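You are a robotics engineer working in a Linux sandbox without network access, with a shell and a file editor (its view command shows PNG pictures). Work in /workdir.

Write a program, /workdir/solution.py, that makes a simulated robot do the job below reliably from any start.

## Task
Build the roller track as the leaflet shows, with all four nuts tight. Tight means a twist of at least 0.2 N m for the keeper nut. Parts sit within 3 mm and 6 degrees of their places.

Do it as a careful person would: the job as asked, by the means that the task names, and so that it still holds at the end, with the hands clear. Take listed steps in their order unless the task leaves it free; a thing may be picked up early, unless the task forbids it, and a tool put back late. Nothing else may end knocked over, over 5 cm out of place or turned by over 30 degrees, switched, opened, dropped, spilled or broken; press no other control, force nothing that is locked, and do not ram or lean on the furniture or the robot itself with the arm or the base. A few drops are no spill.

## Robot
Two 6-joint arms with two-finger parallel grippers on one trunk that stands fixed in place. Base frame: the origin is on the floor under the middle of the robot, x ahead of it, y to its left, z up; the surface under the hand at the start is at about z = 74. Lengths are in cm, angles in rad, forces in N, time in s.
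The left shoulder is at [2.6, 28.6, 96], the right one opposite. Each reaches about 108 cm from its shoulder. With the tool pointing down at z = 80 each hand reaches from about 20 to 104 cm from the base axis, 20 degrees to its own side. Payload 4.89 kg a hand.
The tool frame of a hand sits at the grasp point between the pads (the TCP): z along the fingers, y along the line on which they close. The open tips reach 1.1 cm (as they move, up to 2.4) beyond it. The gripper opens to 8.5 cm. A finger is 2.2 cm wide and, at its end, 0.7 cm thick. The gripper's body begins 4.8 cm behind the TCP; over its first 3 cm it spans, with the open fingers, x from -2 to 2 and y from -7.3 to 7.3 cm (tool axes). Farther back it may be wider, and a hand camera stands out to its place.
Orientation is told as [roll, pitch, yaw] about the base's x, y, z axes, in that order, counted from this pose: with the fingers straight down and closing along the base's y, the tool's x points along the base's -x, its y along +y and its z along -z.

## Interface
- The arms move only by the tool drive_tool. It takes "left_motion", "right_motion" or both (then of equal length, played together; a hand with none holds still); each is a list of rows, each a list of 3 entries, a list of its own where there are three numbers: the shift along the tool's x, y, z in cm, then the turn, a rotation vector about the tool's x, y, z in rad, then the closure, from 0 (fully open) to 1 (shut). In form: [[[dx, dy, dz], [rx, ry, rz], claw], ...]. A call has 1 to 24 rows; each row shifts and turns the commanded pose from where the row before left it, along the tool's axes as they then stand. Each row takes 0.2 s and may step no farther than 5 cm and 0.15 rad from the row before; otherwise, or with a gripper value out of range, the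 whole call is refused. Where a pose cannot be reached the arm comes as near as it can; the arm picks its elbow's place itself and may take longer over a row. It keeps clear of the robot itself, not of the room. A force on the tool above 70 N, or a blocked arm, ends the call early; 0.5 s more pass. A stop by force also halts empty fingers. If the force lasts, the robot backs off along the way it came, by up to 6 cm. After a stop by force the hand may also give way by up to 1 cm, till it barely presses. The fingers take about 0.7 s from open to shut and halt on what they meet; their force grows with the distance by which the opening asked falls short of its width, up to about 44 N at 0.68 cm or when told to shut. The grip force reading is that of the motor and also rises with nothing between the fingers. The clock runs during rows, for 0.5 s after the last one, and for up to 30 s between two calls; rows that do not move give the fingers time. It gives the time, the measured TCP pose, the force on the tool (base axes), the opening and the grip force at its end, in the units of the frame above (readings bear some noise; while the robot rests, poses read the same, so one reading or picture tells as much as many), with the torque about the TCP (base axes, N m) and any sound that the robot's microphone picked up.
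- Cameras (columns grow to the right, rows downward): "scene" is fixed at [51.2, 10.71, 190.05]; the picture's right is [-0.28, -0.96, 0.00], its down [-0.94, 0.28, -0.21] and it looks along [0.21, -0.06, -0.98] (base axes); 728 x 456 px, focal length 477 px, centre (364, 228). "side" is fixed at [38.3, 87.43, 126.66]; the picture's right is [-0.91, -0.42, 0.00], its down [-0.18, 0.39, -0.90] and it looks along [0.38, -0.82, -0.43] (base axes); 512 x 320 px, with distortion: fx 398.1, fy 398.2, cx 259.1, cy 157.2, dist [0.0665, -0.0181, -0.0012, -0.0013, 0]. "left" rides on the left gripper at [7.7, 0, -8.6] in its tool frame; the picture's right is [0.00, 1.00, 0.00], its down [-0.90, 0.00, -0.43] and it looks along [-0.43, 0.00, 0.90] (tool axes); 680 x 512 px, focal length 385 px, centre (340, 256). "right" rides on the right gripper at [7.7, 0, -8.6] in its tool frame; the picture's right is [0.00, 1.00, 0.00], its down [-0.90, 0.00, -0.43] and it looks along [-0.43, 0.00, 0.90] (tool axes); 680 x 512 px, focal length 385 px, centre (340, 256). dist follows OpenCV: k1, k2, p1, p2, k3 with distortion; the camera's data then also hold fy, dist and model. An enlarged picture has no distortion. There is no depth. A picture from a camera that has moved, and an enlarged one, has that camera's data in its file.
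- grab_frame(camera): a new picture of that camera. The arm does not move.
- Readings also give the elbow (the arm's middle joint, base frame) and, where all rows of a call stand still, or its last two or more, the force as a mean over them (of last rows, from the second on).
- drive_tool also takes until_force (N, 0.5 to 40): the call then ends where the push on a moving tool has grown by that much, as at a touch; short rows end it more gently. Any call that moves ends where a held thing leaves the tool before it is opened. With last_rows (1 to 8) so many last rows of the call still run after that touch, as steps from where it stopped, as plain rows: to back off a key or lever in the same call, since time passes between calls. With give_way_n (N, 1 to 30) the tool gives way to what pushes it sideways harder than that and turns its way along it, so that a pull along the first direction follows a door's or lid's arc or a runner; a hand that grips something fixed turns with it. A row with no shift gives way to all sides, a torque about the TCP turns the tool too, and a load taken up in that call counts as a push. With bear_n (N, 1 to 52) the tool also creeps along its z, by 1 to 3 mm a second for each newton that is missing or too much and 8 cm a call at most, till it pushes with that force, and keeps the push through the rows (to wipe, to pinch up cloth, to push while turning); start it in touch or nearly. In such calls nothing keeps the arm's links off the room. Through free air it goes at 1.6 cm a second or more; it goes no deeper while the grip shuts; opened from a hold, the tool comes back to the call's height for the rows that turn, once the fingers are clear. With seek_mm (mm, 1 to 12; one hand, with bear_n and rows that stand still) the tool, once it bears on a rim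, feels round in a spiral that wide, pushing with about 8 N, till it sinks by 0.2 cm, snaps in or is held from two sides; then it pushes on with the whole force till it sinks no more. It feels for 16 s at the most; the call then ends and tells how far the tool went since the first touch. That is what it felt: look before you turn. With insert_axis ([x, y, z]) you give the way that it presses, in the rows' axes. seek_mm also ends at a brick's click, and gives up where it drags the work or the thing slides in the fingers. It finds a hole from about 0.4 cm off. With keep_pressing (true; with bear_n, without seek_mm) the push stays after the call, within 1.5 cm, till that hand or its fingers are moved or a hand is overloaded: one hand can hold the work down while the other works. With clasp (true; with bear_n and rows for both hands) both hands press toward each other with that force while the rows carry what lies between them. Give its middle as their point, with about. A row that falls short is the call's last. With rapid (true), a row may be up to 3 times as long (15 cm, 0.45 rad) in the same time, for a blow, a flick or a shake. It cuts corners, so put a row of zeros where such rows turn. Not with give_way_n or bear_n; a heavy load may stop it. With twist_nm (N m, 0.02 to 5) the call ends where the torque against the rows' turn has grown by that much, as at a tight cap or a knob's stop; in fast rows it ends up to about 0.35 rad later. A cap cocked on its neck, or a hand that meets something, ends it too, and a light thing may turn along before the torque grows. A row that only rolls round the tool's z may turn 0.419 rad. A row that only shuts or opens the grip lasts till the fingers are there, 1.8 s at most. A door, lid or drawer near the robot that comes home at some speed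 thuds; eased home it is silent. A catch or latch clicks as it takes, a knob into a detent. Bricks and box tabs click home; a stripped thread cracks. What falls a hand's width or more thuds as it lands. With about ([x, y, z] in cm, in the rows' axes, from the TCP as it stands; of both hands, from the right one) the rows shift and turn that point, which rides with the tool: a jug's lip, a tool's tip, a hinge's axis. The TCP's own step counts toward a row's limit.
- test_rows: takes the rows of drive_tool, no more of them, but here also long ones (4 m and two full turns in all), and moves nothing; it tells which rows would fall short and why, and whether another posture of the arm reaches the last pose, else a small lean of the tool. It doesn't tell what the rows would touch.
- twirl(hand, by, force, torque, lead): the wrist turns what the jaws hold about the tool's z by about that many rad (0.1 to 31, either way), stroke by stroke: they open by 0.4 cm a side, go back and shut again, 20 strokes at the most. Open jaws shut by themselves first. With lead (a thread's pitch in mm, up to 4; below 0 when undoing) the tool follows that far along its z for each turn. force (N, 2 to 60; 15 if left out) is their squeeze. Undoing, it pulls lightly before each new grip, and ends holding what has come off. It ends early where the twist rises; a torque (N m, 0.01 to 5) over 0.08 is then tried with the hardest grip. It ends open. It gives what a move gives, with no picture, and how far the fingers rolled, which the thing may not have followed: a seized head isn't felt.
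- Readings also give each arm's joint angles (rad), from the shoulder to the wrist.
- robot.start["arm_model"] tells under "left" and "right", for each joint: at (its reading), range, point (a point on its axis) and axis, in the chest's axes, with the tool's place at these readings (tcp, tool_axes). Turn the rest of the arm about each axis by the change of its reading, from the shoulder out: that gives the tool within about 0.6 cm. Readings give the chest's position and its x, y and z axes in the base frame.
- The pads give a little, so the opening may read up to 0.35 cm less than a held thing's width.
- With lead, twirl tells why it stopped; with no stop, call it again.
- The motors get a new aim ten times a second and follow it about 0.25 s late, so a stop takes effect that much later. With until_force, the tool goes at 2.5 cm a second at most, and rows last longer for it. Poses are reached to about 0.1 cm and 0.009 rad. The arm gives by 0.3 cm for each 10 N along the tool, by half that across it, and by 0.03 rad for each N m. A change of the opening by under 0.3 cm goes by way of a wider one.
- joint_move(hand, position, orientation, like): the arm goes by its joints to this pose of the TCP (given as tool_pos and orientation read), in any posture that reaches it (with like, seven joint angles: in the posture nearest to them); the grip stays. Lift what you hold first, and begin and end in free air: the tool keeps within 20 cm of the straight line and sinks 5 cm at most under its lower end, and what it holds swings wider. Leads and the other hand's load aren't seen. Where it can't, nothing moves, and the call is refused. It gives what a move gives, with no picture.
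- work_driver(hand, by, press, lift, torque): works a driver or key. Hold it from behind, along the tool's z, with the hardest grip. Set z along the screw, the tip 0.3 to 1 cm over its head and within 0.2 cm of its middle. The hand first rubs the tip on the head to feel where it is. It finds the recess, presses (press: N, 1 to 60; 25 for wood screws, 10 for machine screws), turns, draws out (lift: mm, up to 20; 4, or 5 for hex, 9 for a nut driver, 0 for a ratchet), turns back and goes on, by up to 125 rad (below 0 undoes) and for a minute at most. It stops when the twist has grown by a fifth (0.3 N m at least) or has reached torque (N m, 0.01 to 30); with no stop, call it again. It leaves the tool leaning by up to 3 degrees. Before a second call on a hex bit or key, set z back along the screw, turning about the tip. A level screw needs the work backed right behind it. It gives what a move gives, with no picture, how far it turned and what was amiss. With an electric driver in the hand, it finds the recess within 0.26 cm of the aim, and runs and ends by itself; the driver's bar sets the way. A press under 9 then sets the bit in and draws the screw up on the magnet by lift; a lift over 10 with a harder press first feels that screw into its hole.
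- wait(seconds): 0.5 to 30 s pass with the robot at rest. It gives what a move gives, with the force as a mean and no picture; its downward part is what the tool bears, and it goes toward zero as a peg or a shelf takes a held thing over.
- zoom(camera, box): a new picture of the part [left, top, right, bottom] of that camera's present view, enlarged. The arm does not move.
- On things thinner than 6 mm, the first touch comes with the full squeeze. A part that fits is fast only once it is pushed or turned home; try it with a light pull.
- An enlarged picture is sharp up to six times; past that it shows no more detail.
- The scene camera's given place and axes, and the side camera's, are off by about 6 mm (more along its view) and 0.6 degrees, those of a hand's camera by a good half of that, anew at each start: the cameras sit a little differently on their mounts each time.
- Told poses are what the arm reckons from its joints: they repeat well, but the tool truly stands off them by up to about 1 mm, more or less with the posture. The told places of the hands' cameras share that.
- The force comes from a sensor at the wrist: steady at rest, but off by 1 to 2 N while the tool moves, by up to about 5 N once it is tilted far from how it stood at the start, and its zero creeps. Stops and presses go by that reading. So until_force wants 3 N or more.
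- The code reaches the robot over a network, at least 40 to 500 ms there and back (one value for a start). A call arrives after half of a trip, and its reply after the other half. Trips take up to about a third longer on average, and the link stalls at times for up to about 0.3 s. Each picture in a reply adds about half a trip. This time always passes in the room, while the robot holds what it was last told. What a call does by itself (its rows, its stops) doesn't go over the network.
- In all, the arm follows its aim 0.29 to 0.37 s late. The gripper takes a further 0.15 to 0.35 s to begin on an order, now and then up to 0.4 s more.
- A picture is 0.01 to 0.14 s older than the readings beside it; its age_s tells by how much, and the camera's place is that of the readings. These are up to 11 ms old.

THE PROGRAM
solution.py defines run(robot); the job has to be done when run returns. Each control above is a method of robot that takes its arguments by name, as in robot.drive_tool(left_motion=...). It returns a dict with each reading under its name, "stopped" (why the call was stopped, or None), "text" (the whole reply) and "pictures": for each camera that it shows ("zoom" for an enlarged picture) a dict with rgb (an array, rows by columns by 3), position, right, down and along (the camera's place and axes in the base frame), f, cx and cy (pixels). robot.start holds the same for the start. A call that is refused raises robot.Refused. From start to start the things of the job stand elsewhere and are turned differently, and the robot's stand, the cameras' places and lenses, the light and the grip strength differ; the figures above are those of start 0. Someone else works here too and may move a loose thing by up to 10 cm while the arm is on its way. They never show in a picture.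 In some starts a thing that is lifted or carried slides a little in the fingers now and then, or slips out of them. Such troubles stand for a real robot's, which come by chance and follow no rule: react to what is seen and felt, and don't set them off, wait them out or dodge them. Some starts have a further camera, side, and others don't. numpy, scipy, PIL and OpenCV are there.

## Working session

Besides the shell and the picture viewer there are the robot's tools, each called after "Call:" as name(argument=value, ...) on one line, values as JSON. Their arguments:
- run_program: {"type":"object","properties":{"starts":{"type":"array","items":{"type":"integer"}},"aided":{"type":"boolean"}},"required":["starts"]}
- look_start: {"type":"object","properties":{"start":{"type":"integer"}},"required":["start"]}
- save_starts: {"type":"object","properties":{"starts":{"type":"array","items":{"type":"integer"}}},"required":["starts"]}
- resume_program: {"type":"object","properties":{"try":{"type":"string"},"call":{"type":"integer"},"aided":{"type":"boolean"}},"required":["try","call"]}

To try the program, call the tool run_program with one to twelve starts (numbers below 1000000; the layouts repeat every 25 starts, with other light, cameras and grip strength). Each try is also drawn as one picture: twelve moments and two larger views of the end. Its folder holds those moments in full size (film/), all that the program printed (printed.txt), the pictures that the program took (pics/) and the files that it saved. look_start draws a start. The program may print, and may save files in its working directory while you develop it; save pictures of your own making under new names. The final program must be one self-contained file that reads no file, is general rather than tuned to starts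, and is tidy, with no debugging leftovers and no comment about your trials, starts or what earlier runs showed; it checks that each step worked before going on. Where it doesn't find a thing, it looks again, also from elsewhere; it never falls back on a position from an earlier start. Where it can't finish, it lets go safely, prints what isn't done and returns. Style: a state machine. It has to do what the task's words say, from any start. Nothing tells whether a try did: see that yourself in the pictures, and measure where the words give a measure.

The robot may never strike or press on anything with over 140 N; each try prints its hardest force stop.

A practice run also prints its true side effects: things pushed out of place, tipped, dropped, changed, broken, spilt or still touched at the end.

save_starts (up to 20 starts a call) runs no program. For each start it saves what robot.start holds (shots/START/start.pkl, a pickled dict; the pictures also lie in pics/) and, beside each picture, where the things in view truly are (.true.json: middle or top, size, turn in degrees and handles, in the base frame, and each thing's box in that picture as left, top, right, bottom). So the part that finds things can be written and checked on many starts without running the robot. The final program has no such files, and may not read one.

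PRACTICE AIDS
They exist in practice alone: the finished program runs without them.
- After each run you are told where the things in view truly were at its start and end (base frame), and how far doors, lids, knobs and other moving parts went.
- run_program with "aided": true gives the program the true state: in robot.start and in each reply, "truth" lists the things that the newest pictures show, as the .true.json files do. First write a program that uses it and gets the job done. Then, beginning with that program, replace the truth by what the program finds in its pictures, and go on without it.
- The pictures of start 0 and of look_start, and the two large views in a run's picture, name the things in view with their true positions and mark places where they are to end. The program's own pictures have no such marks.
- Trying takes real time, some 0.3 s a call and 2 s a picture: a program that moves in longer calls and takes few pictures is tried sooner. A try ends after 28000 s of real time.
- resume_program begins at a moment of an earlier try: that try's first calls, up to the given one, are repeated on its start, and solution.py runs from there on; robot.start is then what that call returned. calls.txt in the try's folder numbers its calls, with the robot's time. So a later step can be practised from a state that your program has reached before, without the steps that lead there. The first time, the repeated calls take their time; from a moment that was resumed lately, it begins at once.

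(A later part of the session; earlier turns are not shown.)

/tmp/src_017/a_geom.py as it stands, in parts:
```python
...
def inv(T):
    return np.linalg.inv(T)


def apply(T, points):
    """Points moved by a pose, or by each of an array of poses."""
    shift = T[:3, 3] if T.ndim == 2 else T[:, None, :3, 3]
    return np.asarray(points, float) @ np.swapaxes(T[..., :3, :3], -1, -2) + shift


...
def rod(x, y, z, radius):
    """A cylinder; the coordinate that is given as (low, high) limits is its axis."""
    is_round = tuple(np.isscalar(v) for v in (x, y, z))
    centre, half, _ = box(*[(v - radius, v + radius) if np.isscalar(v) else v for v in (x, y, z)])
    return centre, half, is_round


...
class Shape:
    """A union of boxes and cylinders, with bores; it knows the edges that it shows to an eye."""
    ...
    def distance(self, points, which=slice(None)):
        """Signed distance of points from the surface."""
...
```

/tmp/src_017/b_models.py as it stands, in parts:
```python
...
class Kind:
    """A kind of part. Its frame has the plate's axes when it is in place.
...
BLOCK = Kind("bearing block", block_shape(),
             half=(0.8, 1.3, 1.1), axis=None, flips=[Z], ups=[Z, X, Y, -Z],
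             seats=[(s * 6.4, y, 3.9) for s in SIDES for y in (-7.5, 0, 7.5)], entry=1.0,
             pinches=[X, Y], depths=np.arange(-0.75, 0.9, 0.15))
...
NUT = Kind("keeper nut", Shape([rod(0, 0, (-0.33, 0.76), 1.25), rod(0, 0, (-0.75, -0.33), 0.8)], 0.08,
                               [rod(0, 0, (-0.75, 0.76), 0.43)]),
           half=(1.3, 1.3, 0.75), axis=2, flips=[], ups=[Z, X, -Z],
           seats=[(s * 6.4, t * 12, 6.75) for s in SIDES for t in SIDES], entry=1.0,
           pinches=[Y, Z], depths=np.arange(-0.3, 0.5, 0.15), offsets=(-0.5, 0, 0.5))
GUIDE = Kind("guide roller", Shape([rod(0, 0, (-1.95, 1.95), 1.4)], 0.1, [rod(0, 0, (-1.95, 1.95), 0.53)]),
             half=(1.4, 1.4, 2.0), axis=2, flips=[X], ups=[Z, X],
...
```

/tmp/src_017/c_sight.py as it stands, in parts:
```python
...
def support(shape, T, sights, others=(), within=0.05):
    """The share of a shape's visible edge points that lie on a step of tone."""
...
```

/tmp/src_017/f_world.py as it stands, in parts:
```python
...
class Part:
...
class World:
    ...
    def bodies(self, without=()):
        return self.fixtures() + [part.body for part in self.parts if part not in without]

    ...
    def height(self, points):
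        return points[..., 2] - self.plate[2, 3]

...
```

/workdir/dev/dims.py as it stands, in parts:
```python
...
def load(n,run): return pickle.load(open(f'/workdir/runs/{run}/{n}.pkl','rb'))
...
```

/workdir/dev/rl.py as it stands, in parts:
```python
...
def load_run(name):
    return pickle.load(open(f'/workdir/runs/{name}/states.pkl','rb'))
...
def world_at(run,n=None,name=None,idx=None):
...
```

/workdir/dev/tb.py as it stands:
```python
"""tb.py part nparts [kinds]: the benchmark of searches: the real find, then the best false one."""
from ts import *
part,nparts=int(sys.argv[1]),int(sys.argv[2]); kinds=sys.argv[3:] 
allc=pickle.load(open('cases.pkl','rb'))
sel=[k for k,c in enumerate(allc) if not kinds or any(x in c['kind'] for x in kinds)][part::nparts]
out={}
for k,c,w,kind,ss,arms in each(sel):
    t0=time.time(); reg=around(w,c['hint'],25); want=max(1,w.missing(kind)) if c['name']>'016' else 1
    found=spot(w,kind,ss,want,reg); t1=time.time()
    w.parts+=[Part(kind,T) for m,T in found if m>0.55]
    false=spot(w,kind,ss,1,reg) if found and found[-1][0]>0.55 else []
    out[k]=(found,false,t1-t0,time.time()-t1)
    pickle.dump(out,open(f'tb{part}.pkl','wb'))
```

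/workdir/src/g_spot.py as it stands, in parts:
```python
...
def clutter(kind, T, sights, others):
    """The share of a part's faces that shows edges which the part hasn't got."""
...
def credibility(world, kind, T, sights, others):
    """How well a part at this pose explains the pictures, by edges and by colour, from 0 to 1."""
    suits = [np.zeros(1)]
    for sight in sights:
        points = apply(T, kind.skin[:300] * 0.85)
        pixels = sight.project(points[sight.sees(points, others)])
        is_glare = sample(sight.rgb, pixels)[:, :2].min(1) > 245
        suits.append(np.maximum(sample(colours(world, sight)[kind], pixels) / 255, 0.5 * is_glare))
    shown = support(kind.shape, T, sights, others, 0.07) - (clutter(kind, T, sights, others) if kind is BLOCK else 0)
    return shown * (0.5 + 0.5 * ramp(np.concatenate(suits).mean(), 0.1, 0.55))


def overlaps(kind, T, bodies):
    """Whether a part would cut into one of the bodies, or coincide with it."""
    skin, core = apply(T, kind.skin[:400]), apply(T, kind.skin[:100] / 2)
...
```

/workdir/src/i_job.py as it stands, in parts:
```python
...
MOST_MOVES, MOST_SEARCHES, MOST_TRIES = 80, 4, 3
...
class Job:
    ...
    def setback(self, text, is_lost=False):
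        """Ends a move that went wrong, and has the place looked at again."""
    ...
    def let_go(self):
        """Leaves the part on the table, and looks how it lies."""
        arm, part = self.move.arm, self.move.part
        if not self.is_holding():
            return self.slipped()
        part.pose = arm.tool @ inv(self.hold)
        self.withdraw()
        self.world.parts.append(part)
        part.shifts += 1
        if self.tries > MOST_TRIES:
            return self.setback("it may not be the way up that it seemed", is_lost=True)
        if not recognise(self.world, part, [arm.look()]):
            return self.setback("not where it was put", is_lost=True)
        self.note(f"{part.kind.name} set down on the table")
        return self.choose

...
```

```bash
cd /workdir && python - <<'E'
p='src/g_spot.py'; s=open(p).read()
s=s.replace('''    shown = support(kind.shape, T, sights, others, 0.07) - (clutter(kind, T, sights, others) if kind is BLOCK else 0)
''','''    shown = support(kind.shape, T, sights, others, 0.07)
    if kind is BLOCK:
        shown -= clutter(kind, T, sights, others)
    if kind is NUT:
        shown -= 0.7 * max(support(WRONG_COLLAR, T, sights, [*others, (kind.shape, T)], 0.07) - 0.3, 0)
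''')
open(p,'w').write(s)
p='src/b_models.py'; s=open(p).read()
s=s.replace('''GUIDE = Kind("guide roller"''','''WRONG_COLLAR = Shape([rod(0, 0, (0.82, 1.18), 0.8)], 0.08)  # where a nut that is the other way up has its collar
GUIDE = Kind("guide roller"''')
open(p,'w').write(s)
p='src/i_job.py'; s=open(p).read()
s=s.replace('''        if self.tries > MOST_TRIES:
            return self.setback("it may not be the way up that it seemed", is_lost=True)
''','')
open(p,'w').write(s)
E
cat src/h_plan.py; cat dev/o1.txt dev/o2.txt
```

```text
# ----------------------------------------------------------------------------------------------
# Choosing what to take, how to hold it and where to put it.
# ----------------------------------------------------------------------------------------------

PICK_SWEEP, RELEASE_SWEEP = 0.35, 0.3  # how far each finger stands off the part, at the least
HOVER = 0.35  # how far above its entry a part is lined up
NUT_TILT = 0.14  # how far the hand may tilt while it turns a nut
DRAGGED = 0.0  # the width of the grip that stands for dragging a part under the shut fingers
Move = collections.namedtuple("Move", "cost arm part width pick room goal seat")
Grasps = collections.namedtuple("Grasps", "poses widths costs")
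Holds = collections.namedtuple("Holds", "cost tool room")


def tilt_of(T):
    return np.arccos(np.clip(-T[..., 2, 2], -1, 1))


def is_in_close_view(points):
    """Which points in the tool's frame the hand's camera sees from about straight on."""
    local = apply(inv(MOUNT), points)
    return abs(local[:, 1] / local[:, 2] + 0.35) < 0.18


@functools.lru_cache(None)
def grasps(kind):
    """Ways to hold a kind of part, up to its likenesses, as tool poses in its frame."""
    pad = np.array([(x, 0, z) for x in np.arange(-1.05, 1.1, 0.1) for z in np.arange(-3.55, -0.1, 0.1)])
    length = np.eye(3)[kind.half.argmax()]
    steepest = 45 if kind.is_long else 90 if kind in (GUIDE, STOP) else 180
    angles = np.r_[-steepest:steepest + 1:7.5, (-5, -2.5, 2.5, 5) if kind is NUT else ()]
    found = []
    ways = [(pinch, rot(angle * pinch) @ -(X if pinch is Z else Z))
            for pinch in kind.pinches for angle in np.radians([0] if kind.axis == pinch.argmax() else angles)]
    for pinch, ahead in ways:
        R = np.array([np.cross(pinch, ahead), pinch, ahead]).T
        width, face = 2 * kind.half @ pinch, (kind.shape.high @ pinch - 0.02) * Y
        for depth, offset in itertools.product(kind.depths, kind.offsets):
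            is_for_turning_over = kind is NUT and offset != 0
            if is_for_turning_over and not 0.5 < ahead @ Z < 0.9:
                continue
            tip = depth * R[:, 2] + offset * length
            contact = (pad + face) @ R.T + tip
            contact = contact[kind.shape.distance(contact) < 0.02]
            G = pose(tip - finger_tip(width) * R[:, 2], R)
            x, _, z = apply(inv(G), kind.skin).T
            if len(contact) > (24 if is_for_turning_over else 35) and not (z < -4.2 - 3 * ramp(abs(x), 2.5, 5)).any():
                lever = norm(contact.mean(0) * (1 - pinch))
                is_blind = kind is BAR and not is_in_close_view(apply(inv(G), BAR_HOLES)).any()
                found.append((G, width, math.log(500 / len(contact)) + 0.25 * lever + 0.02 * lever ** 2 + 2.5 * is_blind))
    return Grasps(*[np.array(column) for column in zip(*found)])


def holds(relief, arm, kind, T, sweep, rise=1.5, among=slice(None), ways=None):
    """For each grasp, the best way for an arm to hold a part at T with it, and to lift it by so much."""
    poses, widths, _ = ways or grasps(kind)
    tools = kind.likenesses(T)[:, None] @ poses
    tilt, lean = tilt_of(tools), abs(tools[..., 2, 1])
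    possible = np.zeros(tilt.shape, bool)
    possible[:, among] = True
    possible &= (tilt < 1.1) & (lean < 0.6)
    possible[possible] = arm.reaches(shifted(tools[possible], rise * Z), 0.2)
    spare, roll, _ = arm.posture(tools[possible])
    strain = np.where(possible, 2 * tilt + 2 * tilt ** 2 + 2 * lean, np.inf)
    strain[possible] += 0.05 * abs(roll) + ramp(abs(roll), 2.4, 3) + 0.4 * ramp(spare, 2.5, 0.5)
    strain[possible] += arm.distrust(tools[possible])
    every = np.arange(len(poses))
    found = Holds(np.full(len(poses), np.inf), tools[0].copy(), np.zeros(len(poses), int))
    for choice, width in itertools.product(strain.argsort(0), set(widths)):
        k = every[(strain[choice, every] < found.cost) & (widths == width)]
        if len(k):
            room = relief.grade_arm(arm, tools[choice[k], k], hand_points(width, sweep))
            room *= relief.has_room(arm, arm.within_reach(shifted(tools[choice[k], k], (CRUISE + 1) * Z)))
            cost = strain[choice[k], k] + np.array([np.inf, 1.2, 0.3, 0])[room]
            better = cost < found.cost[k]
            k = k[better]
            found.cost[k], found.tool[k], found.room[k] = cost[better], tools[choice[k], k], room[better]
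    return found


def cheapest(moves):
    return min((move for move in moves if move and np.isfinite(move.cost)), key=lambda move: move.cost, default=None)


def is_by_plate(points):
    return (abs(points[:, :2]) < PLATE.high[:2] + 4).all(1).any()


def gets_shut_in(world, arms, part):
    """Whether a part would be hard to pick up once the seats that may come before its own are filled."""
    if not is_by_plate(apply(inv(world.plate) @ part.pose, part.kind.skin)):
        return False
    built = [Part(kind, world.plate @ seat) for kind in KINDS[:KINDS.index(part.kind) + 1] for seat in kind.seats]
    relief = Relief(world.plate, world.fixtures() + [other.body for other in built if not world.are_near(part, other, 0.4)])
    return all(holds(relief, arm, part.kind, part.pose, PICK_SWEEP).room.max() < 2 for arm in arms)


def top_of(part, offset):
    """The middle of a part's top, or of a bar's top so far along it."""
    section = part.kind.shape.corners * (1, part.kind is not BAR, 1)
    return apply(part.pose, offset * Y) + (section @ part.pose[2, :3]).max() * Z


def trail(part, offset, direction, path):
    """Poses of a part that is dragged by a spot; where that is off its middle, the far end trails behind."""
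    T, spot = part.pose, top_of(part, offset)
    lead = np.sign(offset) * T[:3, 1] if offset else direction
    angle = math.atan2(np.cross(lead, direction)[2], lead @ direction)
    turns = angle - 2 * np.arctan(math.tan(angle / 2) * np.exp(-path / (abs(offset) + BAR.half[1])))
    return np.array([pose(spot + gone * direction, rot(a * Z)) @ shifted(T, -spot) for gone, a in zip(path, turns)])


def remembered(method):
    """Makes a planner's method work out each answer only once."""
    def recall(self, *arguments):
        if (method, arguments) not in self.memory:
            self.memory[method, arguments] = method(self, *arguments)
        return self.memory[method, arguments]
    return recall


class Planner:
    """Plans the next move of a part of one kind, in the world as it stands, without some of its parts."""

    def __init__(self, world, arms, kind, without=()):
        self.world, self.arms, self.kind, self.without = world, arms, kind, list(without)
        self.grasps = grasps(kind)
        self.memory = {}

    @remembered
    def relief(self, part):
        return self.world.relief([part, *self.without])

    @remembered
    def picks(self, arm, part):
        """Holds of a part where it lies, unless another lies on it."""
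        relief = self.relief(part)
        found = holds(relief, arm, self.kind, part.pose, PICK_SWEEP)
        is_buried = relief.lay(self.kind, part.pose)[2, 3] > part.place[2] + 1.2 and any(
            other.place[2] > part.place[2] and self.world.are_near(part, other, 0.5)
            for other in self.world.loose() if other not in [part, *self.without])
        return found._replace(cost=found.cost + (np.inf if is_buried else 0))

    @remembered
    def puts(self, arm, seat):
        """Holds of a part in a seat, unless something lies over it."""
        world, kind = self.world, self.kind
        goal = world.seat_pose(kind, seat)
        found = holds(self.relief(None), arm, kind, goal, RELEASE_SWEEP, kind.entry + HOVER)
        loose = Relief(world.plate, [part.body for part in world.loose() if part not in self.without])
        extra = np.inf if loose.headroom(apply(goal, kind.skin), 1).min() < 0 else 0
        if kind is NUT:
            extra += np.where(tilt_of(found.tool) < NUT_TILT, 8 * tilt_of(found.tool), np.inf)
        return found._replace(cost=found.cost + extra)

    def move(self, arm, part, puts, seat, extra=0.0):
        """The best move that takes a part and ends in one of the given holds."""
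        picks = self.picks(arm, part)
        cost = picks.cost + self.grasps.costs + puts.cost + extra
        k = cost.argmin()
        cost = cost[k] + 0.005 * norm(picks.tool[k, :3, 3] - puts.tool[k, :3, 3]) + 0.2 * self.arms.index(arm)
        return Move(cost, arm, part, self.grasps.widths[k], picks.tool[k], picks.room[k], puts.tool[k], seat)

    def direct(self, parts, seats):
        """A move straight to a seat; the hardest seat comes first, while there is a choice of parts."""
        moves = [cheapest(self.move(arm, part, self.puts(arm, seat), seat) for arm in self.arms for part in parts)
                 for seat in seats]
        return max(filter(None, moves), key=lambda move: move.cost, default=None)

    def spots(self, part, towards, rest):
        """Some spots on the free table, the handiest first, each as a list of poses that rest there."""
        world, kind, relief = self.world, self.kind, self.relief(part)
        cells = np.array([(x, y, 0) for x in np.arange(-21, 18, 3.0) for y in np.arange(-48, 49, 3.0)])
        places = apply(world.plate, cells)
        reach = np.array([norm((places - arm.base)[:, :2]) for arm in self.arms]).max(0)
        cost = 0.3 * norm(places - part.place) + norm(places - towards) + 3 * np.maximum(reach - 84, 0)
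        cost += np.maximum(12 - relief.edge_gap(places), 0)
        yaws = np.arange(0, kind.yaws(rest).max() + 0.01, np.pi / 4)
        ring = np.array([rot(angle * Z)[0] for angle in np.arange(12) * np.pi / 6])
        used = []
        for k in np.argsort(cost):
            if len(used) < 24 and all(norm(cells[k] - cell) > 5 for cell in used):
                poses = []
                for T in [pose(cells[k], rot(yaw * Z)) @ rest for yaw in yaws]:
                    outline = apply(T, kind.skin[:100]) * (1, 1, 0)
                    rim = apply(world.plate, np.vstack([outline, *(outline + 3 * ring[:, None])]))
                    if relief.edge_gap(rim).min() > 0 and relief.headroom(rim, 2).min() > -0.05 and not is_by_plate(outline):
                        poses.append(world.plate @ T)
                if poses:
                    used.append(cells[k])
                    yield poses

    def relay(self, part, seats, rest):
        """A move to a spot on the table, from where the part can go on to one of the seats, if any are given."""
        onward = [(arm, self.puts(arm, seat).cost + self.grasps.costs) for arm in self.arms for seat in seats]
        takers = {arm: np.isfinite(self.picks(arm, part).cost) for arm in self.arms}
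        if not any(map(np.any, takers.values())) or (seats and not any(np.isfinite(c).any() for _, c in onward)):
            return None
        towards = self.world.seat_pose(self.kind, seats[0])[:3, 3] if seats else part.place
        hold_at = functools.partial(holds, self.relief(part), kind=self.kind, sweep=PICK_SWEEP)
        moves = []
        for poses in self.spots(part, towards, rest):
            for T in poses:
                later = min([(cost + hold_at(arm, T=T, among=np.isfinite(cost)).cost).min() for arm, cost in onward],
                            default=0.0)
                if np.isfinite(later):
                    moves += [self.move(arm, part, hold_at(arm, T=T, among=among), None, later)
                              for arm, among in takers.items()]
            if sum(np.isfinite(move.cost) for move in moves) >= 4:
                break
        return cheapest(moves)

    def drag(self, part):
        """A move that draws a part along under the shut fingers, to where it can be picked up."""
        kind, relief = self.kind, self.relief(part)
        core = kind.skin[:200] * (1 - 0.33 / kind.half)
        is_rolling = kind.axis is not None and not kind.is_upright_round(part.pose)
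        moves = []
        for offset, angle in itertools.product((0, -6, 6, -11, 11) if kind is BAR else (0,), np.arange(16) * np.pi / 8):
            direction = self.world.plate[:3, :3] @ rot(angle * Z)[0]
            risk = 3 * norm(np.cross(direction, part.pose[:3, kind.axis])) if is_rolling else 0
            for length in (1.5, 2, 2.5, 3, 4, 5.5, 8, 11, 16, 22):
                path = np.arange(0.5, length + 0.1, 0.5)
                poses = trail(part, offset, direction, path)
                points = apply(poses, core)
                is_open = relief.headroom(points, 0).min() > 0 and relief.edge_gap(points[-1]).min() > 0
                move = self.stroke(part, offset, path[:, None] * direction) if is_open else None
                if move is None:
                    break
                picks = [holds(relief, arm, kind, relief.lay(kind, poses[-1]), PICK_SWEEP) for arm in self.arms]
                later = min((found.cost + self.grasps.costs).min() for found in picks)
                moves.append(move._replace(cost=move.cost + later + risk + 0.25 * length))
                if max(found.room.max() for found in picks) == 3:
                    break
        return cheapest(moves)

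    @remembered
    def presses(self, arm, part, offset):
        """The best tool poses that put the shut fingers' lowest edge on a part's top, and their costs."""
        tilts = [0 * Z] + [tilt * rot(k * np.pi / 4 * Z)[0] for tilt in (0.06, 0.13, 0.25, 0.4, 0.6, 0.8) for k in range(8)]
        turns = self.world.plate[:3, :3] @ [rot(tilt) @ rot(k * np.pi / 8 * Z) @ DOWN for tilt in tilts for k in range(16)]
        edges = np.clip(-5 * turns[:, 2], -1, 1) * (1.1, 0.7, 0) + finger_tip(0) * Z
        tools = np.array([pose(top_of(part, offset) - R @ edge, R) for R, edge in zip(turns, edges)])
        cost = 3 * tilt_of(tools) + 0.1 * abs(arm.posture(tools)[1]) + arm.distrust(tools)
        cost += sum(self.tightness(arm, part, shifted(tools, rise * Z)) for rise in (0, 1))
        cost[~self.relief(part).has_room(arm, arm.within_reach(shifted(tools, CRUISE * Z)))] = np.inf
        keep = np.argsort(cost)[:min(40, np.isfinite(cost).sum())]
        return tools[keep], cost[keep]

    def tightness(self, arm, part, tools):
        """A cost for how little room the shut hand has at each of an array of poses."""
        room = self.relief(part).grade_arm(arm, tools, hand_points(DRAGGED)) * arm.reaches(tools, 0.2)
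        return np.array([np.inf, 0.5, 0.1, 0])[room]

    def stroke(self, part, offset, shifts):
        """The best move that presses on a part and takes the fingers along a path."""
        moves = []
        for arm in self.arms:
            tools, cost = self.presses(arm, part, offset)
            if len(tools):
                cost = cost + np.max([self.tightness(arm, part, shifted(tools, shift)) for shift in shifts[::-2]], 0)
                tool = tools[cost.argmin()]
                moves.append(Move(cost.min(), arm, part, DRAGGED, tool, 0, shifted(tool, shifts[-1]), None))
        return cheapest(moves)

    def parking(self, move, hold):
        """A tool pose that has a part on or just over the free table, with the hold that the hand has on it."""
        way = Grasps(hold[None], np.array([move.width]), np.zeros(1))
        for gap, rest in itertools.product((0.2, 0.6, 1.2), self.kind.rests):
            for T in itertools.chain.from_iterable(self.spots(move.part, move.part.place, rest)):
                found = holds(self.relief(move.part), move.arm, self.kind, shifted(T, gap * Z), RELEASE_SWEEP, ways=way)
                if np.isfinite(found.cost[0]):
                    return found.tool[0]
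        return None


def candidate_moves(world, arms, kind):
    """Moves towards filling a kind's seats, or None for each way that is barred, in the order of preference."""
    parts, seats = world.loose(kind), world.free_seats(kind)
    for part in parts:
        if part.stud is not None:
            yield Planner(world, arms, kind, [part]).direct([part], [part.stud])
    parts = [part for part in parts if part.stud is None]
    planner = Planner(world, arms, kind)
    for part in world.loose():
        if part.stud is None and gets_shut_in(world, arms, part):
            yield planner.direct([part], seats) if part.kind is kind else None
            yield Planner(world, arms, part.kind).relay(part, [], part.kind.rests[0])
    yield planner.direct(parts, seats)
    for rest, part in itertools.product(kind.rests, parts):
        yield planner.relay(part, seats, rest)
    sites = parts + [Part(kind, world.seat_pose(kind, seat)) for seat in seats]
    for other in sorted(world.loose(), key=lambda other: (other.shifts, other not in parts, -other.place[2])):
        if other.stud is None and other.shifts < 6 and any(world.are_near(site, other, 4) for site in sites):
            planner = Planner(world, arms, other.kind)
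            for rest in other.kind.rests + [TOPPLING_BAR] * (other.kind is BAR):
                yield planner.relay(other, [], rest)
            yield planner.drag(other)


def plan(world, arms, kind):
    """The next move: freeing a part, to a seat, by way of the table, turning a part over, or clearing the way."""
    return next(filter(None, candidate_moves(world, arms, kind)), None)
```

```bash
cd /workdir && cat src/e_arm.py src/d_find.py; sed -n '1,/^class Shape/p' src/a_geom.py
```

```text
# ----------------------------------------------------------------------------------------------
# The arms.
# ----------------------------------------------------------------------------------------------

UPPER_ARM, FOREARM, WRIST_ASIDE, WRIST_AHEAD, WRIST_TO_TCP = 42.5, 39.2, 13.4, 10.0, 24.2
LONGEST_SPAN, SHORTEST_SPAN, MOST_ROLL = 81.45, 28.0, 2.95
ARM_RADIUS = 6.3
ARM_GAP = 21.0  # the least distance between the middle lines of the two arms
TOUCH = 5.0  # N


def heading(T):
    """The tool's yaw, and the rotation vector that tilts it from upright."""
    tilt = swing(-Z, T[:3, 2])
    level = tilt.T @ T[:3, :3] @ DOWN
    return math.atan2(level[1, 0], level[0, 0]), rotvec(tilt)


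def line(A, B, step=4.0, extra_turns=0, via=()):
    """Poses from A (left out) to B, by way of some places, each within a row's limits of the one before."""
    (yaw_a, tilt_a), (yaw_b, tilt_b) = heading(A), heading(B)
    spin = (yaw_b - yaw_a + np.pi) % (2 * np.pi) - np.pi + 2 * np.pi * extra_turns
    places = np.array([A[:3, 3], *via, B[:3, 3]])
    gone = np.r_[0, np.cumsum(norm(np.diff(places, axis=0)) + 1e-9)]
    count = max(1, math.ceil(max(gone[-1] / step, math.hypot(1.1 * spin, norm(tilt_b - tilt_a)) / 0.135)))
    return [pose([np.interp(s * gone[-1], gone, values) for values in places.T],
                 rot(tilt_a + s * (tilt_b - tilt_a)) @ rot((yaw_a + s * spin) * Z) @ DOWN)
            for s in np.arange(1, count + 1) / count]


class Arm:
    """One arm: its reach, its commanded pose, and the true place of the camera on its hand."""

    def __init__(self, robot, readings, side):
        self.robot, self.readings, self.side = robot, readings, side
        self.outward = 1 if side == "left" else -1
        self.base = np.add(readings["chest position"], readings["arm_model"][side]["point"][0])
        self.mount = MOUNT
        self.tint = None
        self.aim = self.tool
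        self.claw = 0.0
        self.home = None
        self.keep_off = np.zeros((0, 3))  # points along the other arm, where it rests
        self.troubles = []  # tool poses at which something went wrong

    def reading(self, name):
        return np.array(self.readings[f"{self.side}_{name}"], float)

    @property
    def tool(self):
        roll, pitch, yaw = self.reading("orientation")
        return pose(self.reading("tool_pos"), rot(yaw * Z) @ rot(pitch * Y) @ rot(roll * X) @ DOWN)

    @property
    def opening(self):
        return float(self.reading("opening"))

    def posture(self, T):
        """For an array of tool poses: the reach to spare, the wrist's roll, and points along the arm."""
        along = T[:, :3, 2]
        wrist = T[:, :3, 3] - WRIST_TO_TCP * along - self.base
        pan = np.arctan2(wrist[:, 1], wrist[:, 0])
        pan += self.outward * np.arcsin(WRIST_ASIDE / np.maximum(norm(wrist[:, :2]), WRIST_ASIDE))
        ahead = np.stack([np.cos(pan), np.sin(pan), 0 * pan], 1)
        aside = np.cross(Z, ahead)
        link = unit(np.cross(along, aside))
        inner = wrist - WRIST_AHEAD * link
        outer = inner + self.outward * WRIST_ASIDE * aside
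        span = norm(outer)
        rise = np.arctan2(outer[:, 2], (outer * ahead).sum(1)) + np.arccos(
            np.clip((UPPER_ARM ** 2 + span ** 2 - FOREARM ** 2) / (2 * UPPER_ARM * span), -1, 1))
        elbow = UPPER_ARM * (np.cos(rise)[:, None] * ahead + np.sin(rise)[:, None] * Z)
        roll = np.arctan2((np.cross(T[:, :3, 0], link) * along).sum(1), -(link * T[:, :3, 0]).sum(1))
        joints = np.stack([wrist, inner, *[outer + s * (elbow - outer) for s in np.linspace(0, 1, 6)]], 1)
        return np.minimum(LONGEST_SPAN - span, span - SHORTEST_SPAN), roll, joints + self.base

    def reaches(self, T, spare=0.0):
        left, roll, _ = self.posture(T)
        return (left >= spare) & (abs(roll) < MOST_ROLL)

    def distrust(self, T):
        """A cost for each of an array of poses, for being like those that gave trouble; twice bars them."""
        gaps = [T - trouble for trouble in self.troubles]
        likeness = sum((np.exp(-norm(gap[..., :3, 3] / 2) ** 2 - 4 * (gap[..., :3, :3] ** 2).sum((-1, -2)))
                        for gap in gaps), np.zeros(T.shape[:-2]))
        return np.where(likeness > 1.5, np.inf, 2 * likeness)

    def within_reach(self, T):
        """An array of poses, with those that are too far drawn in towards the arm's base."""
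        inward = unit((self.base - T[:, :3, 3]) * (1, 1, 0))
        for _ in range(3):
            far = norm(self.base - T[:, :3, 3]) > 65
            T = shifted(T, inward * (far * np.maximum(-self.posture(T)[0], 0))[:, None])
        return T

    def take_in(self, reply, disturbed):
        """Notes a reply. Rows add up in the robot, so the aim is kept here and eased towards the readings."""
        before = self.tool
        self.readings.update(reply)
        miss = inv(self.aim) @ self.tool
        if disturbed or reply["stopped"] or norm(miss[:3, 3]) > 0.6 or angle_between(self.aim, self.tool) > 0.05:
            self.aim = self.tool
        else:
            share = 0.25 + 0.6 * ramp(norm((self.tool - before)[:3, 3]), 5, 35)
            self.aim = self.aim @ twist(np.r_[share * miss[:3, 3], 0.25 * rotvec(miss)])

    def drive(self, poses, **options):
        """Drives through the poses; tells whether it got to the end."""
        for first in range(0, len(poses), 24):
            rows = []
            for T in poses[first:first + 24]:
                step, self.aim = inv(self.aim) @ T, T
                rows.append([step[:3, 3].tolist(), rotvec(step).tolist(), self.claw])
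            self.take_in(self.robot.drive_tool(**{self.side + "_motion": rows}, **options), "bear_n" in options)
            if self.readings["stopped"] or norm(self.tool[:3, 3] - T[:3, 3]) > 1.5:
                return False
        return True

    def go(self, T, step=2.0, **options):
        return self.drive(line(self.aim, T, step), **options)

    def shift(self, vector, step=2.0, **options):
        return self.go(shifted(self.aim, vector), step, **options)

    def home_in(self, T, tolerance, point=(0, 0, 0)):
        """Corrects the aim till the readings put the tool, and a point that rides on it, at a pose."""
        points = np.array([(0, 0, 2), point])
        for gain in (0.8, 0.6, 0.5):
            if norm((apply(T, points) - apply(self.tool, points)) * (1, 1, 0.3)).max() < tolerance:
                break
            miss = inv(self.tool) @ T
            self.go(self.aim @ twist(gain * np.r_[miss[:3, 3], rotvec(miss)]), 1.0, until_force=TOUCH)

    def aim_fingers(self, opening):
        self.claw = float(np.clip(1 - opening / FULL_OPENING, 0, 1))

    def set_fingers(self, opening):
        self.aim_fingers(opening)
        self.drive([self.aim])

    def look(self):
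        picture = self.robot.grab_frame(camera=self.side)["pictures"][self.side]
        return Sight(picture, self.tool @ self.mount, [(hand_shape(round(self.opening, 1)), self.tool)], self)


# ----------------------------------------------------------------------------------------------
# Finding things by colour and outline.
# ----------------------------------------------------------------------------------------------

def best(tries):
    """Of tuples that begin with a score, the one with the highest."""
    return max(tries, key=lambda entry: entry[0])


def ranked(tries):
    """Tuples that begin with a score, the highest first."""
    return sorted(tries, key=lambda entry: -entry[0])


def ramp(value, low, high):
    return np.clip((value - low) / (high - low), 0, 1)


def raw_tints(sight):
    r, g, b = cv2.split(np.log(cv2.GaussianBlur(sight.rgb.astype(np.float32), (0, 0), 1.0) + 8))
    return np.stack([r - b, g - (r + b) / 2, (r + g + b) / 3])


def table_tint(sight):
    """The tint of the table top, which is the bluest thing in view."""
    few = raw_tints(sight)[:, ::6, ::6].reshape(3, -1)
    few = few[:, few[2] > np.percentile(few[2], 25)]
    return np.median(few[:, few[0] < np.percentile(few[0], 3) + 0.12], 1)


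def tints(sight):
    """Warmth, greenness and brightness of each pixel, as log ratios to the table top."""
    return raw_tints(sight) - (sight.arm.tint if sight.arm else table_tint(sight))[:, None, None]


def guess_plate(sight):
    """The likeliest place of a grey slab of the plate's size amid table top: (score, pose)."""
    warm, _, bright = tints(sight)
    bare = ramp(warm, 0.25, 0.12) * ramp(bright, -1.0, -0.7)
    grey = ramp(warm, 0.12, 0.25) * ramp(warm, 1.0, 0.8) * ramp(bright, 0.3, 0.0)
    shifts = grid(125, 1.0).reshape(251, 251, 3)
    tries = []
    for yaw in np.radians(np.arange(-90, 90, 4)):
        places = shifts @ rot(yaw * Z).T + (TABLE_HEIGHT + 1) * Z
        pixels = sight.project(places)
        inside, outside = (sample(m, pixels) * sight.frames(pixels) for m in (grey, bare))
        border = (cv2.blur(outside, (47, 25)) * 47 * 25 - cv2.blur(outside, (41, 19)) * 41 * 19) / 396
        scores = cv2.blur(inside - outside, (37, 15)) * border
        k = np.unravel_index(scores.argmax(), scores.shape)
        tries.append((scores[k], pose(places[k] - Z, rot(yaw * Z))))
    return best(tries)


def match_plate(sight, guess, slack):
    """The plate's pose near a guess, from its edges, and the share of them that show."""
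    tries = [lock_on(PLATE, guess @ turn(a * Z), [sight], grid(slack, 0.4)) for a in np.arange(-3, 4) * 0.02]
    T = fit(PLATE, best(tries)[1], [sight], (1, 1, 0.3, 1e-3, 1e-3, 0.05), 0.6)
    return T, support(PLATE, T, [sight], within=0.12)


def find_leaflet(sights, plate):
    """The pose of the leaflet's stand behind the plate: white just inside its border, and not outside."""
    middle = np.array([7.5, 0, 13.2])
    inner, outer = (middle + (LEAFLET.points - middle) * k for k in (0.95, 1.06))
    shifts = np.array([(x, y, 0) for x in np.arange(8, 28, 0.7) for y in np.arange(-20, 20, 0.7)]) @ plate[:3, :3].T
    turned = [plate @ turn(yaw * Z) for yaw in np.radians(np.arange(-24, 25, 3))]
    sights = [sight for sight in sights if sight.frames(sight.project(apply(plate, middle + 15 * X + grid(15, 5)))).any()]
    scores = np.zeros((len(turned), len(shifts)))
    for sight in sights:
        warm, _, bright = tints(sight)
        white = ramp(warm, 0.2, 0.35) * ramp(bright, 0.0, 0.3)
        for row, T in zip(scores, turned):
            a, b = (sight.project(apply(T, border[::3]) + shifts[:, None]) for border in (inner, outer))
            row += ((sample(white, a) - sample(white, b)) * sight.frames(a) * sight.frames(b)).sum(1)
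    i, j = np.unravel_index(scores.argmax(), scores.shape)
    return fit(LEAFLET, shifted(turned[i], shifts[j]), sights, (1, 1, 1e-3, 1e-4, 1e-4, 0.05), 0.8)


def find_fingers(sight):
    """The camera's place on its hand, roughly, from where the open fingers show."""
    right, down, along = sight.camera[:3, :3].T
    tries = [lock_on(FINGER_EDGES, shifted(sight.tool, depth * along), [sight.bare()], grid(0.9, 0.08, right, down))
             for depth in np.arange(-1.2, 1.3, 0.15)]
    return inv(best(tries)[1]) @ sight.camera


def calibrate(sights, plate, others):
    """Fits the plate's pose and the cameras' places on the hands to all the pictures at once.

    Each picture's hand may stand a little off its reading. Returns the plate's pose."""
    arms = sorted({sight.arm for sight in sights}, key=lambda arm: arm.side)
    spread = np.r_[1, 1, 0.5, 2e-4, 2e-4, 0.03, np.tile([0.5] * 3 + [0.01] * 3, len(arms)),
                   np.tile([0.04] * 3 + [6e-4] * 3, len(sights))]
    state = np.zeros(len(spread))
    mounts = {arm: arm.mount for arm in arms}
    plate = pose(plate[:3, 3], swing(plate[:3, 2], Z) @ plate[:3, :3])
    for slack in (0.5, 0.3, 0.2, 0.1, 0.06, None):
        T = plate @ twist(state[:6])
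        terms = []
        for k, sight in enumerate(sights):
            mount, stand = (slice(6 * i + 6, 6 * i + 12) for i in (arms.index(sight.arm), len(arms) + k))
            sight.arm.mount = twist(state[mount]) @ mounts[sight.arm]
            tool = sight.tool @ twist(state[stand])
            sight.camera = tool @ sight.arm.mount
            if slack is None:
                continue
            fingers = sight.bare().outline(FINGER_EDGES, tool)
            for is_plate, (points, pixels, normals) in enumerate((fingers, sight.outline(PLATE, T, others, 400))):
                if len(points) > 20:
                    leverage = np.zeros((len(points), len(state)))
                    leverage[:, mount] = -sight.leverage(points, normals, tool)
                    leverage[:, stand] = is_plate * leverage[:, mount]
                    leverage[:, :6] = is_plate * sight.leverage(points, normals, T)
                    reach = max(2.0, slack * (1 if is_plate else 0.4) * sight.scale(points.mean(0)))
                    terms.append((leverage, *sight.steps(pixels, normals, reach), np.full(len(points), reach)))
        if terms:
            state += settle(*map(np.concatenate, zip(*terms)), 1 / spread ** 2, state)
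    return T
import collections
import copy
import functools
import itertools
import math
import re

import cv2
import numpy as np

cv2.setNumThreads(1)

# ----------------------------------------------------------------------------------------------
# Geometry. A pose is a 4 x 4 matrix; lengths are in cm.
# ----------------------------------------------------------------------------------------------

X, Y, Z = np.eye(3)


def pose(position=(0, 0, 0), rotation=None):
    T = np.eye(4)
    T[:3, 3] = position
    if rotation is not None:
        T[:3, :3] = rotation
    return T


def rot(vector):
    return cv2.Rodrigues(np.array(vector, float))[0]


def rotvec(R):
    return cv2.Rodrigues(np.array(R[:3, :3], float))[0].ravel()


def swing(a, b):
    """The least rotation that takes the direction a to b."""
    axis = np.cross(a, b)
    return rot((unit(axis) if norm(axis) > 1e-9 else Y) * math.atan2(norm(axis), a @ b))


def turn(vector):
    return pose(rotation=rot(vector))


def inv(T):
    return np.linalg.inv(T)


def apply(T, points):
    """Points moved by a pose, or by each of an array of poses."""
    shift = T[:3, 3] if T.ndim == 2 else T[:, None, :3, 3]
    return np.asarray(points, float) @ np.swapaxes(T[..., :3, :3], -1, -2) + shift


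def shifted(T, vector):
    T = T.copy()
    T[..., :3, 3] += vector
    return T


def norm(v):
    return np.sqrt(np.einsum("...i,...i", v, v))


def unit(v):
    return v / np.maximum(norm(v), 1e-9)[..., None]


def angle_between(A, B):
    """The angle of the turn from one pose to another."""
    return math.acos(np.clip((np.sum(A[:3, :3] * B[:3, :3]) - 1) / 2, -1, 1))


def ticks(half, spacing):
    """Evenly spread values from -half to half, at most so far apart."""
    return np.linspace(-half, half, 1 + math.ceil(2 * half / spacing))


def box(x, y, z):
    """A box between the given (low, high) limits."""
    limits = np.array([x, y, z], float)
    return limits.mean(1), abs(limits[:, 1] - limits[:, 0]) / 2, (False, False, False)


def rod(x, y, z, radius):
    """A cylinder; the coordinate that is given as (low, high) limits is its axis."""
    is_round = tuple(np.isscalar(v) for v in (x, y, z))
    centre, half, _ = box(*[(v - radius, v + radius) if np.isscalar(v) else v for v in (x, y, z)])
    return centre, half, is_round


def circle(centre, half, axis, side, step):
    """Points, tangents and outward directions of one rim of a cylinder."""
    u, v = np.eye(3)[(axis + 1) % 3], np.eye(3)[(axis + 2) % 3]
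    radius = half @ u
    a = np.linspace(0, 2 * np.pi, max(12, int(2 * np.pi * radius / step)), endpoint=False)[:, None]
    out = np.cos(a) * u + np.sin(a) * v
    along = side * np.eye(3)[axis]
    return centre + radius * out + half * along, np.cross(along, out), out, np.tile(along, (len(a), 1))


def segment(a, b, step):
    """Points and tangents along a straight edge, without its very ends."""
    a, b = np.array(a, float), np.array(b, float)
    n = max(2, int(norm(b - a) / step))
    s = (np.arange(n)[:, None] + 1) / (n + 1)
    return a + s * (b - a), np.tile(unit(b - a), (n, 1))


class Shape:
```

```bash
cd /workdir/dev; sleep 420; python -c "
import pickle
for k in (0,1): print(len(pickle.load(open(f'tb{k}.pkl','rb'))))"; pgrep -fa tb.py
```

```text
66
71
```

```bash
cd /workdir/dev; export OPENBLAS_NUM_THREADS=1; pkill -f tb.py; sleep 1; python tr2.py 0.0 1.0 2>&1 | cut -c1-300; rm tb?.pkl; (nohup python tb.py 0 2 nut > o1.txt 2>&1 &) ; (nohup python tb.py 1 2 nut > o2.txt 2>&1 &); sleep 560; pgrep -fa tb.py
```

```text
bearing block 77 real [0, 0, 0, 0, 0, 0, 0, 0, 0, 0, 0, 0, 0, 0] med 76 false [0, 0, 0, 0, 1, 5, 9, 11] time 10 12
track roller 32 real [38, 45, 62, 62, 62, 65, 66, 68, 70, 70, 71, 71, 71, 72] med 74 false [19, 21, 21, 22, 22, 24, 24, 30] time 27 28
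keeper nut 16 real [34, 59, 73, 74, 78, 79, 80, 83, 85, 85, 87, 90, 92, 94] med 85 false [40, 44, 44, 45, 47, 49, 51, 95] time 19 31
guide roller 8 real [12, 71, 75, 81, 87, 89, 93, 95] med 87 false [12, 12, 15, 16, 19, 22, 23] time 14 15
length stop 5 real [94, 96, 98, 98, 99] med 98 false [0, 0, 0] time 2 8
52 015101 R 0.00 e33.1 [ 24.3 -14.5   1.1]; 60 015101 R 0.45 e7.1 [-3.3 26.3  5.7]; 108 016128 R 0.00 e5.3 [-15.  -14.8   6.4]; 
```

```bash
cd /workdir/dev; export OPENBLAS_NUM_THREADS=1; while pgrep -f tb.py >/dev/null; do sleep 5; done; python tr2.py 0.62 0.53 2>&1 | cut -c1-1500
```

```text
keeper nut 73 real [11, 18, 32, 34, 34, 35, 36, 39, 42, 43, 44, 45, 45, 46] med 76 false [48, 48, 49, 50, 51, 53, 62, 95] time 35 26
110 016131 R 0.35 e0.0 [-3.4 -3.6  4.7]; 111 016131 F 0.95 e0.0 [  6.4 -12.    7.5]; 129 016138 R 0.34 e0.0 [-17.2 -33.7   1.3]; 170 017150 R 0.48 e28.1 [ 4.2 -2.9  6.3]; 171 017150 R 0.45 e0.3 [ -5.9 -16.    1.8]; 172 017150 R 0.43 e0.7 [-6.4 12.   7.4]; 181 017153 R 0.45 e0.0 [ 3.6 -3.1  6.9]; 182 017153 R 0.36 e23.2 [ -0.  -17.    4.5]; 183 017153 R 0.32 e18.5 [ -0.  -15.5   3.4]; 184 017153 R 0.34 e0.0 [ 4.4 -3.3  6.2]; 185 017153 R 0.44 e0.0 [5.4 3.7 4. ]; 186 017153 R 0.18 e0.0 [-23.9 -66.8   1.2]; 187 017153 R 0.39 e0.0 [ -1.3 -15.9   3.5]; 188 017153 R 0.55 e0.0 [ 5.7 10.3  8.3]; 189 017153 R 0.50 e0.0 [5.1 3.2 4.9]; 206 017159 F 0.62 e0.0 [ 5.  -3.7  4.6]; 208 017159 R 0.62 e0.5 [  6.5 -16.6   1.8]; 225 017164 R 0.46 e0.4 [ 6.4 11.9  7.3]; 234 017169 R 0.50 e0.0 [ 4.6 -4.3  4.9]; 235 017169 R 0.49 e0.0 [4.  4.3 4.6]; 236 017169 R 0.68 e28.5 [-7.6 10.4  8.1]; 237 017169 R 0.57 e0.0 [3.9 4.3 4.6]; 237 017169 F 0.53 e0.0 [ 5.3 10.4  4.5]; 245 017169 R 0.46 e0.0 [ 6.4 12.   7.2]; 246 017169 R 0.11 e0.0 [-24.7 -64.9   1.3]; 247 017169 R 0.42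 e0.0 [-24.9 -33.7   1.3]; 248 017169 R 0.51 e0.0 [-4.8  3.3  4.4]; 
```

View /workdir/dev/m1.png

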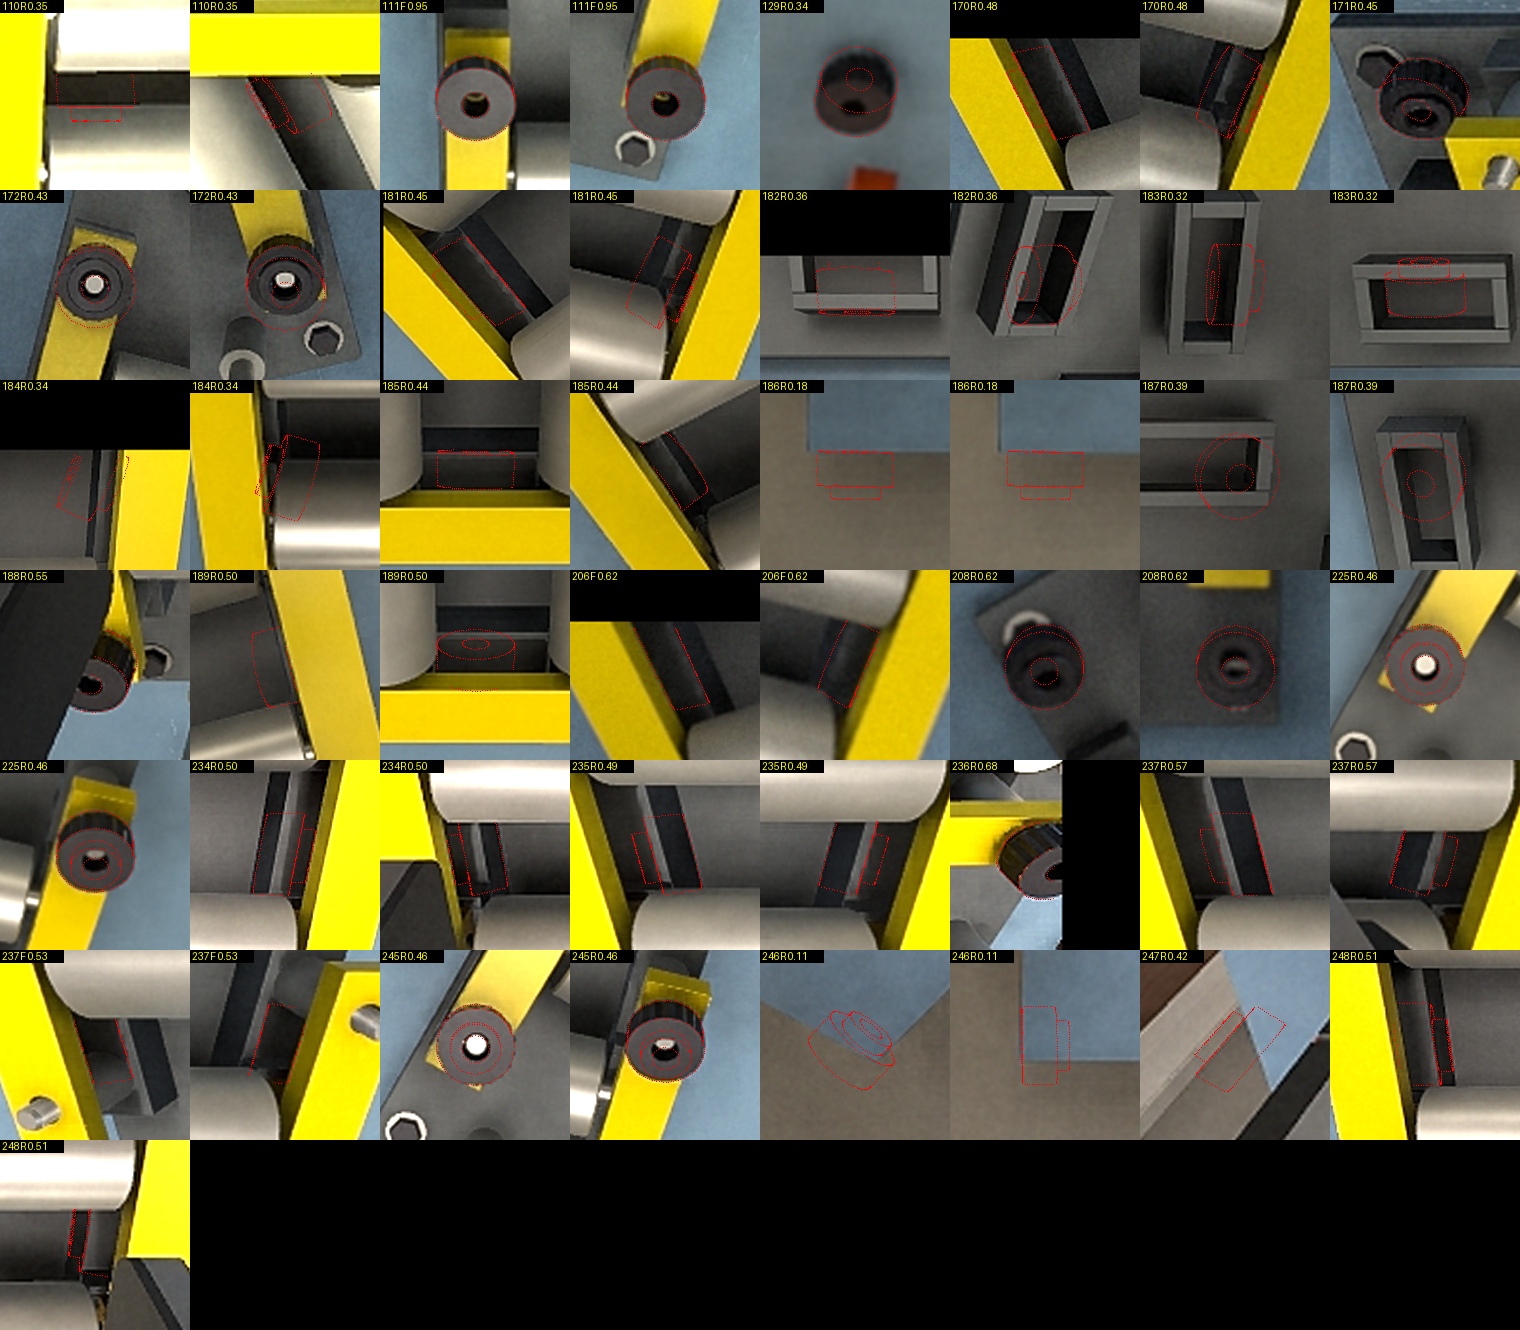

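```bash
cd /workdir/dev; cat > n2.py <<'E'
from ts import *
R={}
for f in glob.glob('tb[0-9].pkl'): R.update(pickle.load(open(f,'rb')))
C=pickle.load(open('cases.pkl','rb'))
def clearance(world, points, bodies):
    return min(world.height(points).min(), *(shape.distance(apply(inv(B), points)).min() for shape, B in bodies))
runs={}; rows=[]
for k in sorted(R):
    c=C[k]
    if c['name'] not in runs: runs={c['name']:load_run(c['name'])}
    w,arms,d=world_at(runs[c['name']],idx=c['idx']); w.parts=[Part(KIND[nm],T) for nm,T,seat,f in c['parts']]
    kind=KIND[c['kind']]
    for m,T in R[k][0]+R[k][1]:
        pts=apply(T,kind.skin[:300]); low=pts[pts[:,2]<T[2,3]-0.3]
        g=next((z for z in np.arange(0,1.01,0.1) if clearance(w,low-z*Z,w.bodies())<0),1.1)
        rows.append((m,g,-clearance(w,pts,w.bodies()),k,apply(inv(w.plate),T[:3,3]).round(1)))
for r in sorted(rows,key=lambda r:-r[0]):
    if r[0]>0.42 and (r[0]<0.7 or r[1]>0.15 or r[2]>0.15): print(f'{r[3]} m{r[0]:.2f} fall{r[1]:.1f} cut{r[2]:.2f}',r[4],end=' | ')
E
OPENBLAS_NUM_THREADS=1 timeout 500 python n2.py
```

```text
38 m0.80 fall0.0 cut0.23 [  6.4 -12.    7. ] | 235 m0.70 fall0.0 cut0.00 [-17.4 -12.5   0.8] | 232 m0.70 fall0.1 cut-0.02 [  4.4 -21.1   0.8] | 236 m0.68 fall0.0 cut0.08 [-7.6 10.4  8.1] | 209 m0.62 fall0.1 cut-0.09 [  7.2 -15.4   1.8] | 208 m0.62 fall0.0 cut0.07 [  6.5 -16.6   1.8] | 206 m0.62 fall0.6 cut0.25 [ 5.  -3.7  4.6] | 237 m0.57 fall0.0 cut0.02 [3.9 4.3 4.6] | 188 m0.55 fall0.1 cut-0.00 [ 5.7 10.3  8.3] | 237 m0.53 fall0.0 cut0.30 [ 5.3 10.4  4.5] | 143 m0.51 fall0.0 cut0.01 [-4.3 -3.9  3.2] | 248 m0.51 fall0.5 cut0.10 [-4.8  3.3  4.4] | 163 m0.50 fall1.0 cut0.01 [ 4.6 -4.3  4.8] | 189 m0.50 fall0.9 cut0.46 [5.1 3.2 4.9] | 234 m0.50 fall1.1 cut0.02 [ 4.6 -4.3  4.9] | 236 m0.49 fall1.1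 cut-0.02 [ 3.9 -4.3  4.9] | 235 m0.49 fall1.1 cut-0.08 [4.  4.3 4.6] | 216 m0.48 fall0.0 cut0.36 [ 5.6 10.4  3.9] | 170 m0.48 fall0.3 cut-0.00 [ 4.2 -2.9  6.3] | 188 m0.48 fall1.1 cut0.02 [3.8 3.2 4.3] | 130 m0.47 fall0.1 cut-0.00 [-25.8  -6.5   1.3] | 225 m0.46 fall0.0 cut0.24 [ 6.4 11.9  7.3] | 245 m0.46 fall0.0 cut0.22 [ 6.4 12.   7.2] | 207 m0.46 fall0.0 cut0.35 [2.  2.4 4.8] | 131 m0.45 fall1.1 cut-0.36 [2.3 3.5 4. ] | 171 m0.45 fall0.1 cut-0.04 [ -5.9 -16.    1.8] | 181 m0.45 fall1.1 cut-0.69 [ 3.6 -3.1  6.9] | 193 m0.44 fall1.1 cut-0.18 [ 3.8 -4.2  4.5] | 140 m0.44 fall0.4 cut-0.12 [ -0.5 -16.5   3.9] | 239 m0.44 fall1.1 cut-0.31 [-1.9 -4.2  4.1] | 38 m0.44 fall0.0 cut0.37 [ 4.9 -4.2  5.4] | 196 m0.44 fall0.0 cut0.28 [  3.5 -10.4   4.3] | 185 m0.44 fall0.0 cut0.11 [5.4 3.7 4. ] | 195 m0.43 fall0.0 cut0.33 [  4.7 -10.7   5.4] | 172 m0.43 fall0.0 cut0.14 [-6.4 12.   7.4] | 
```

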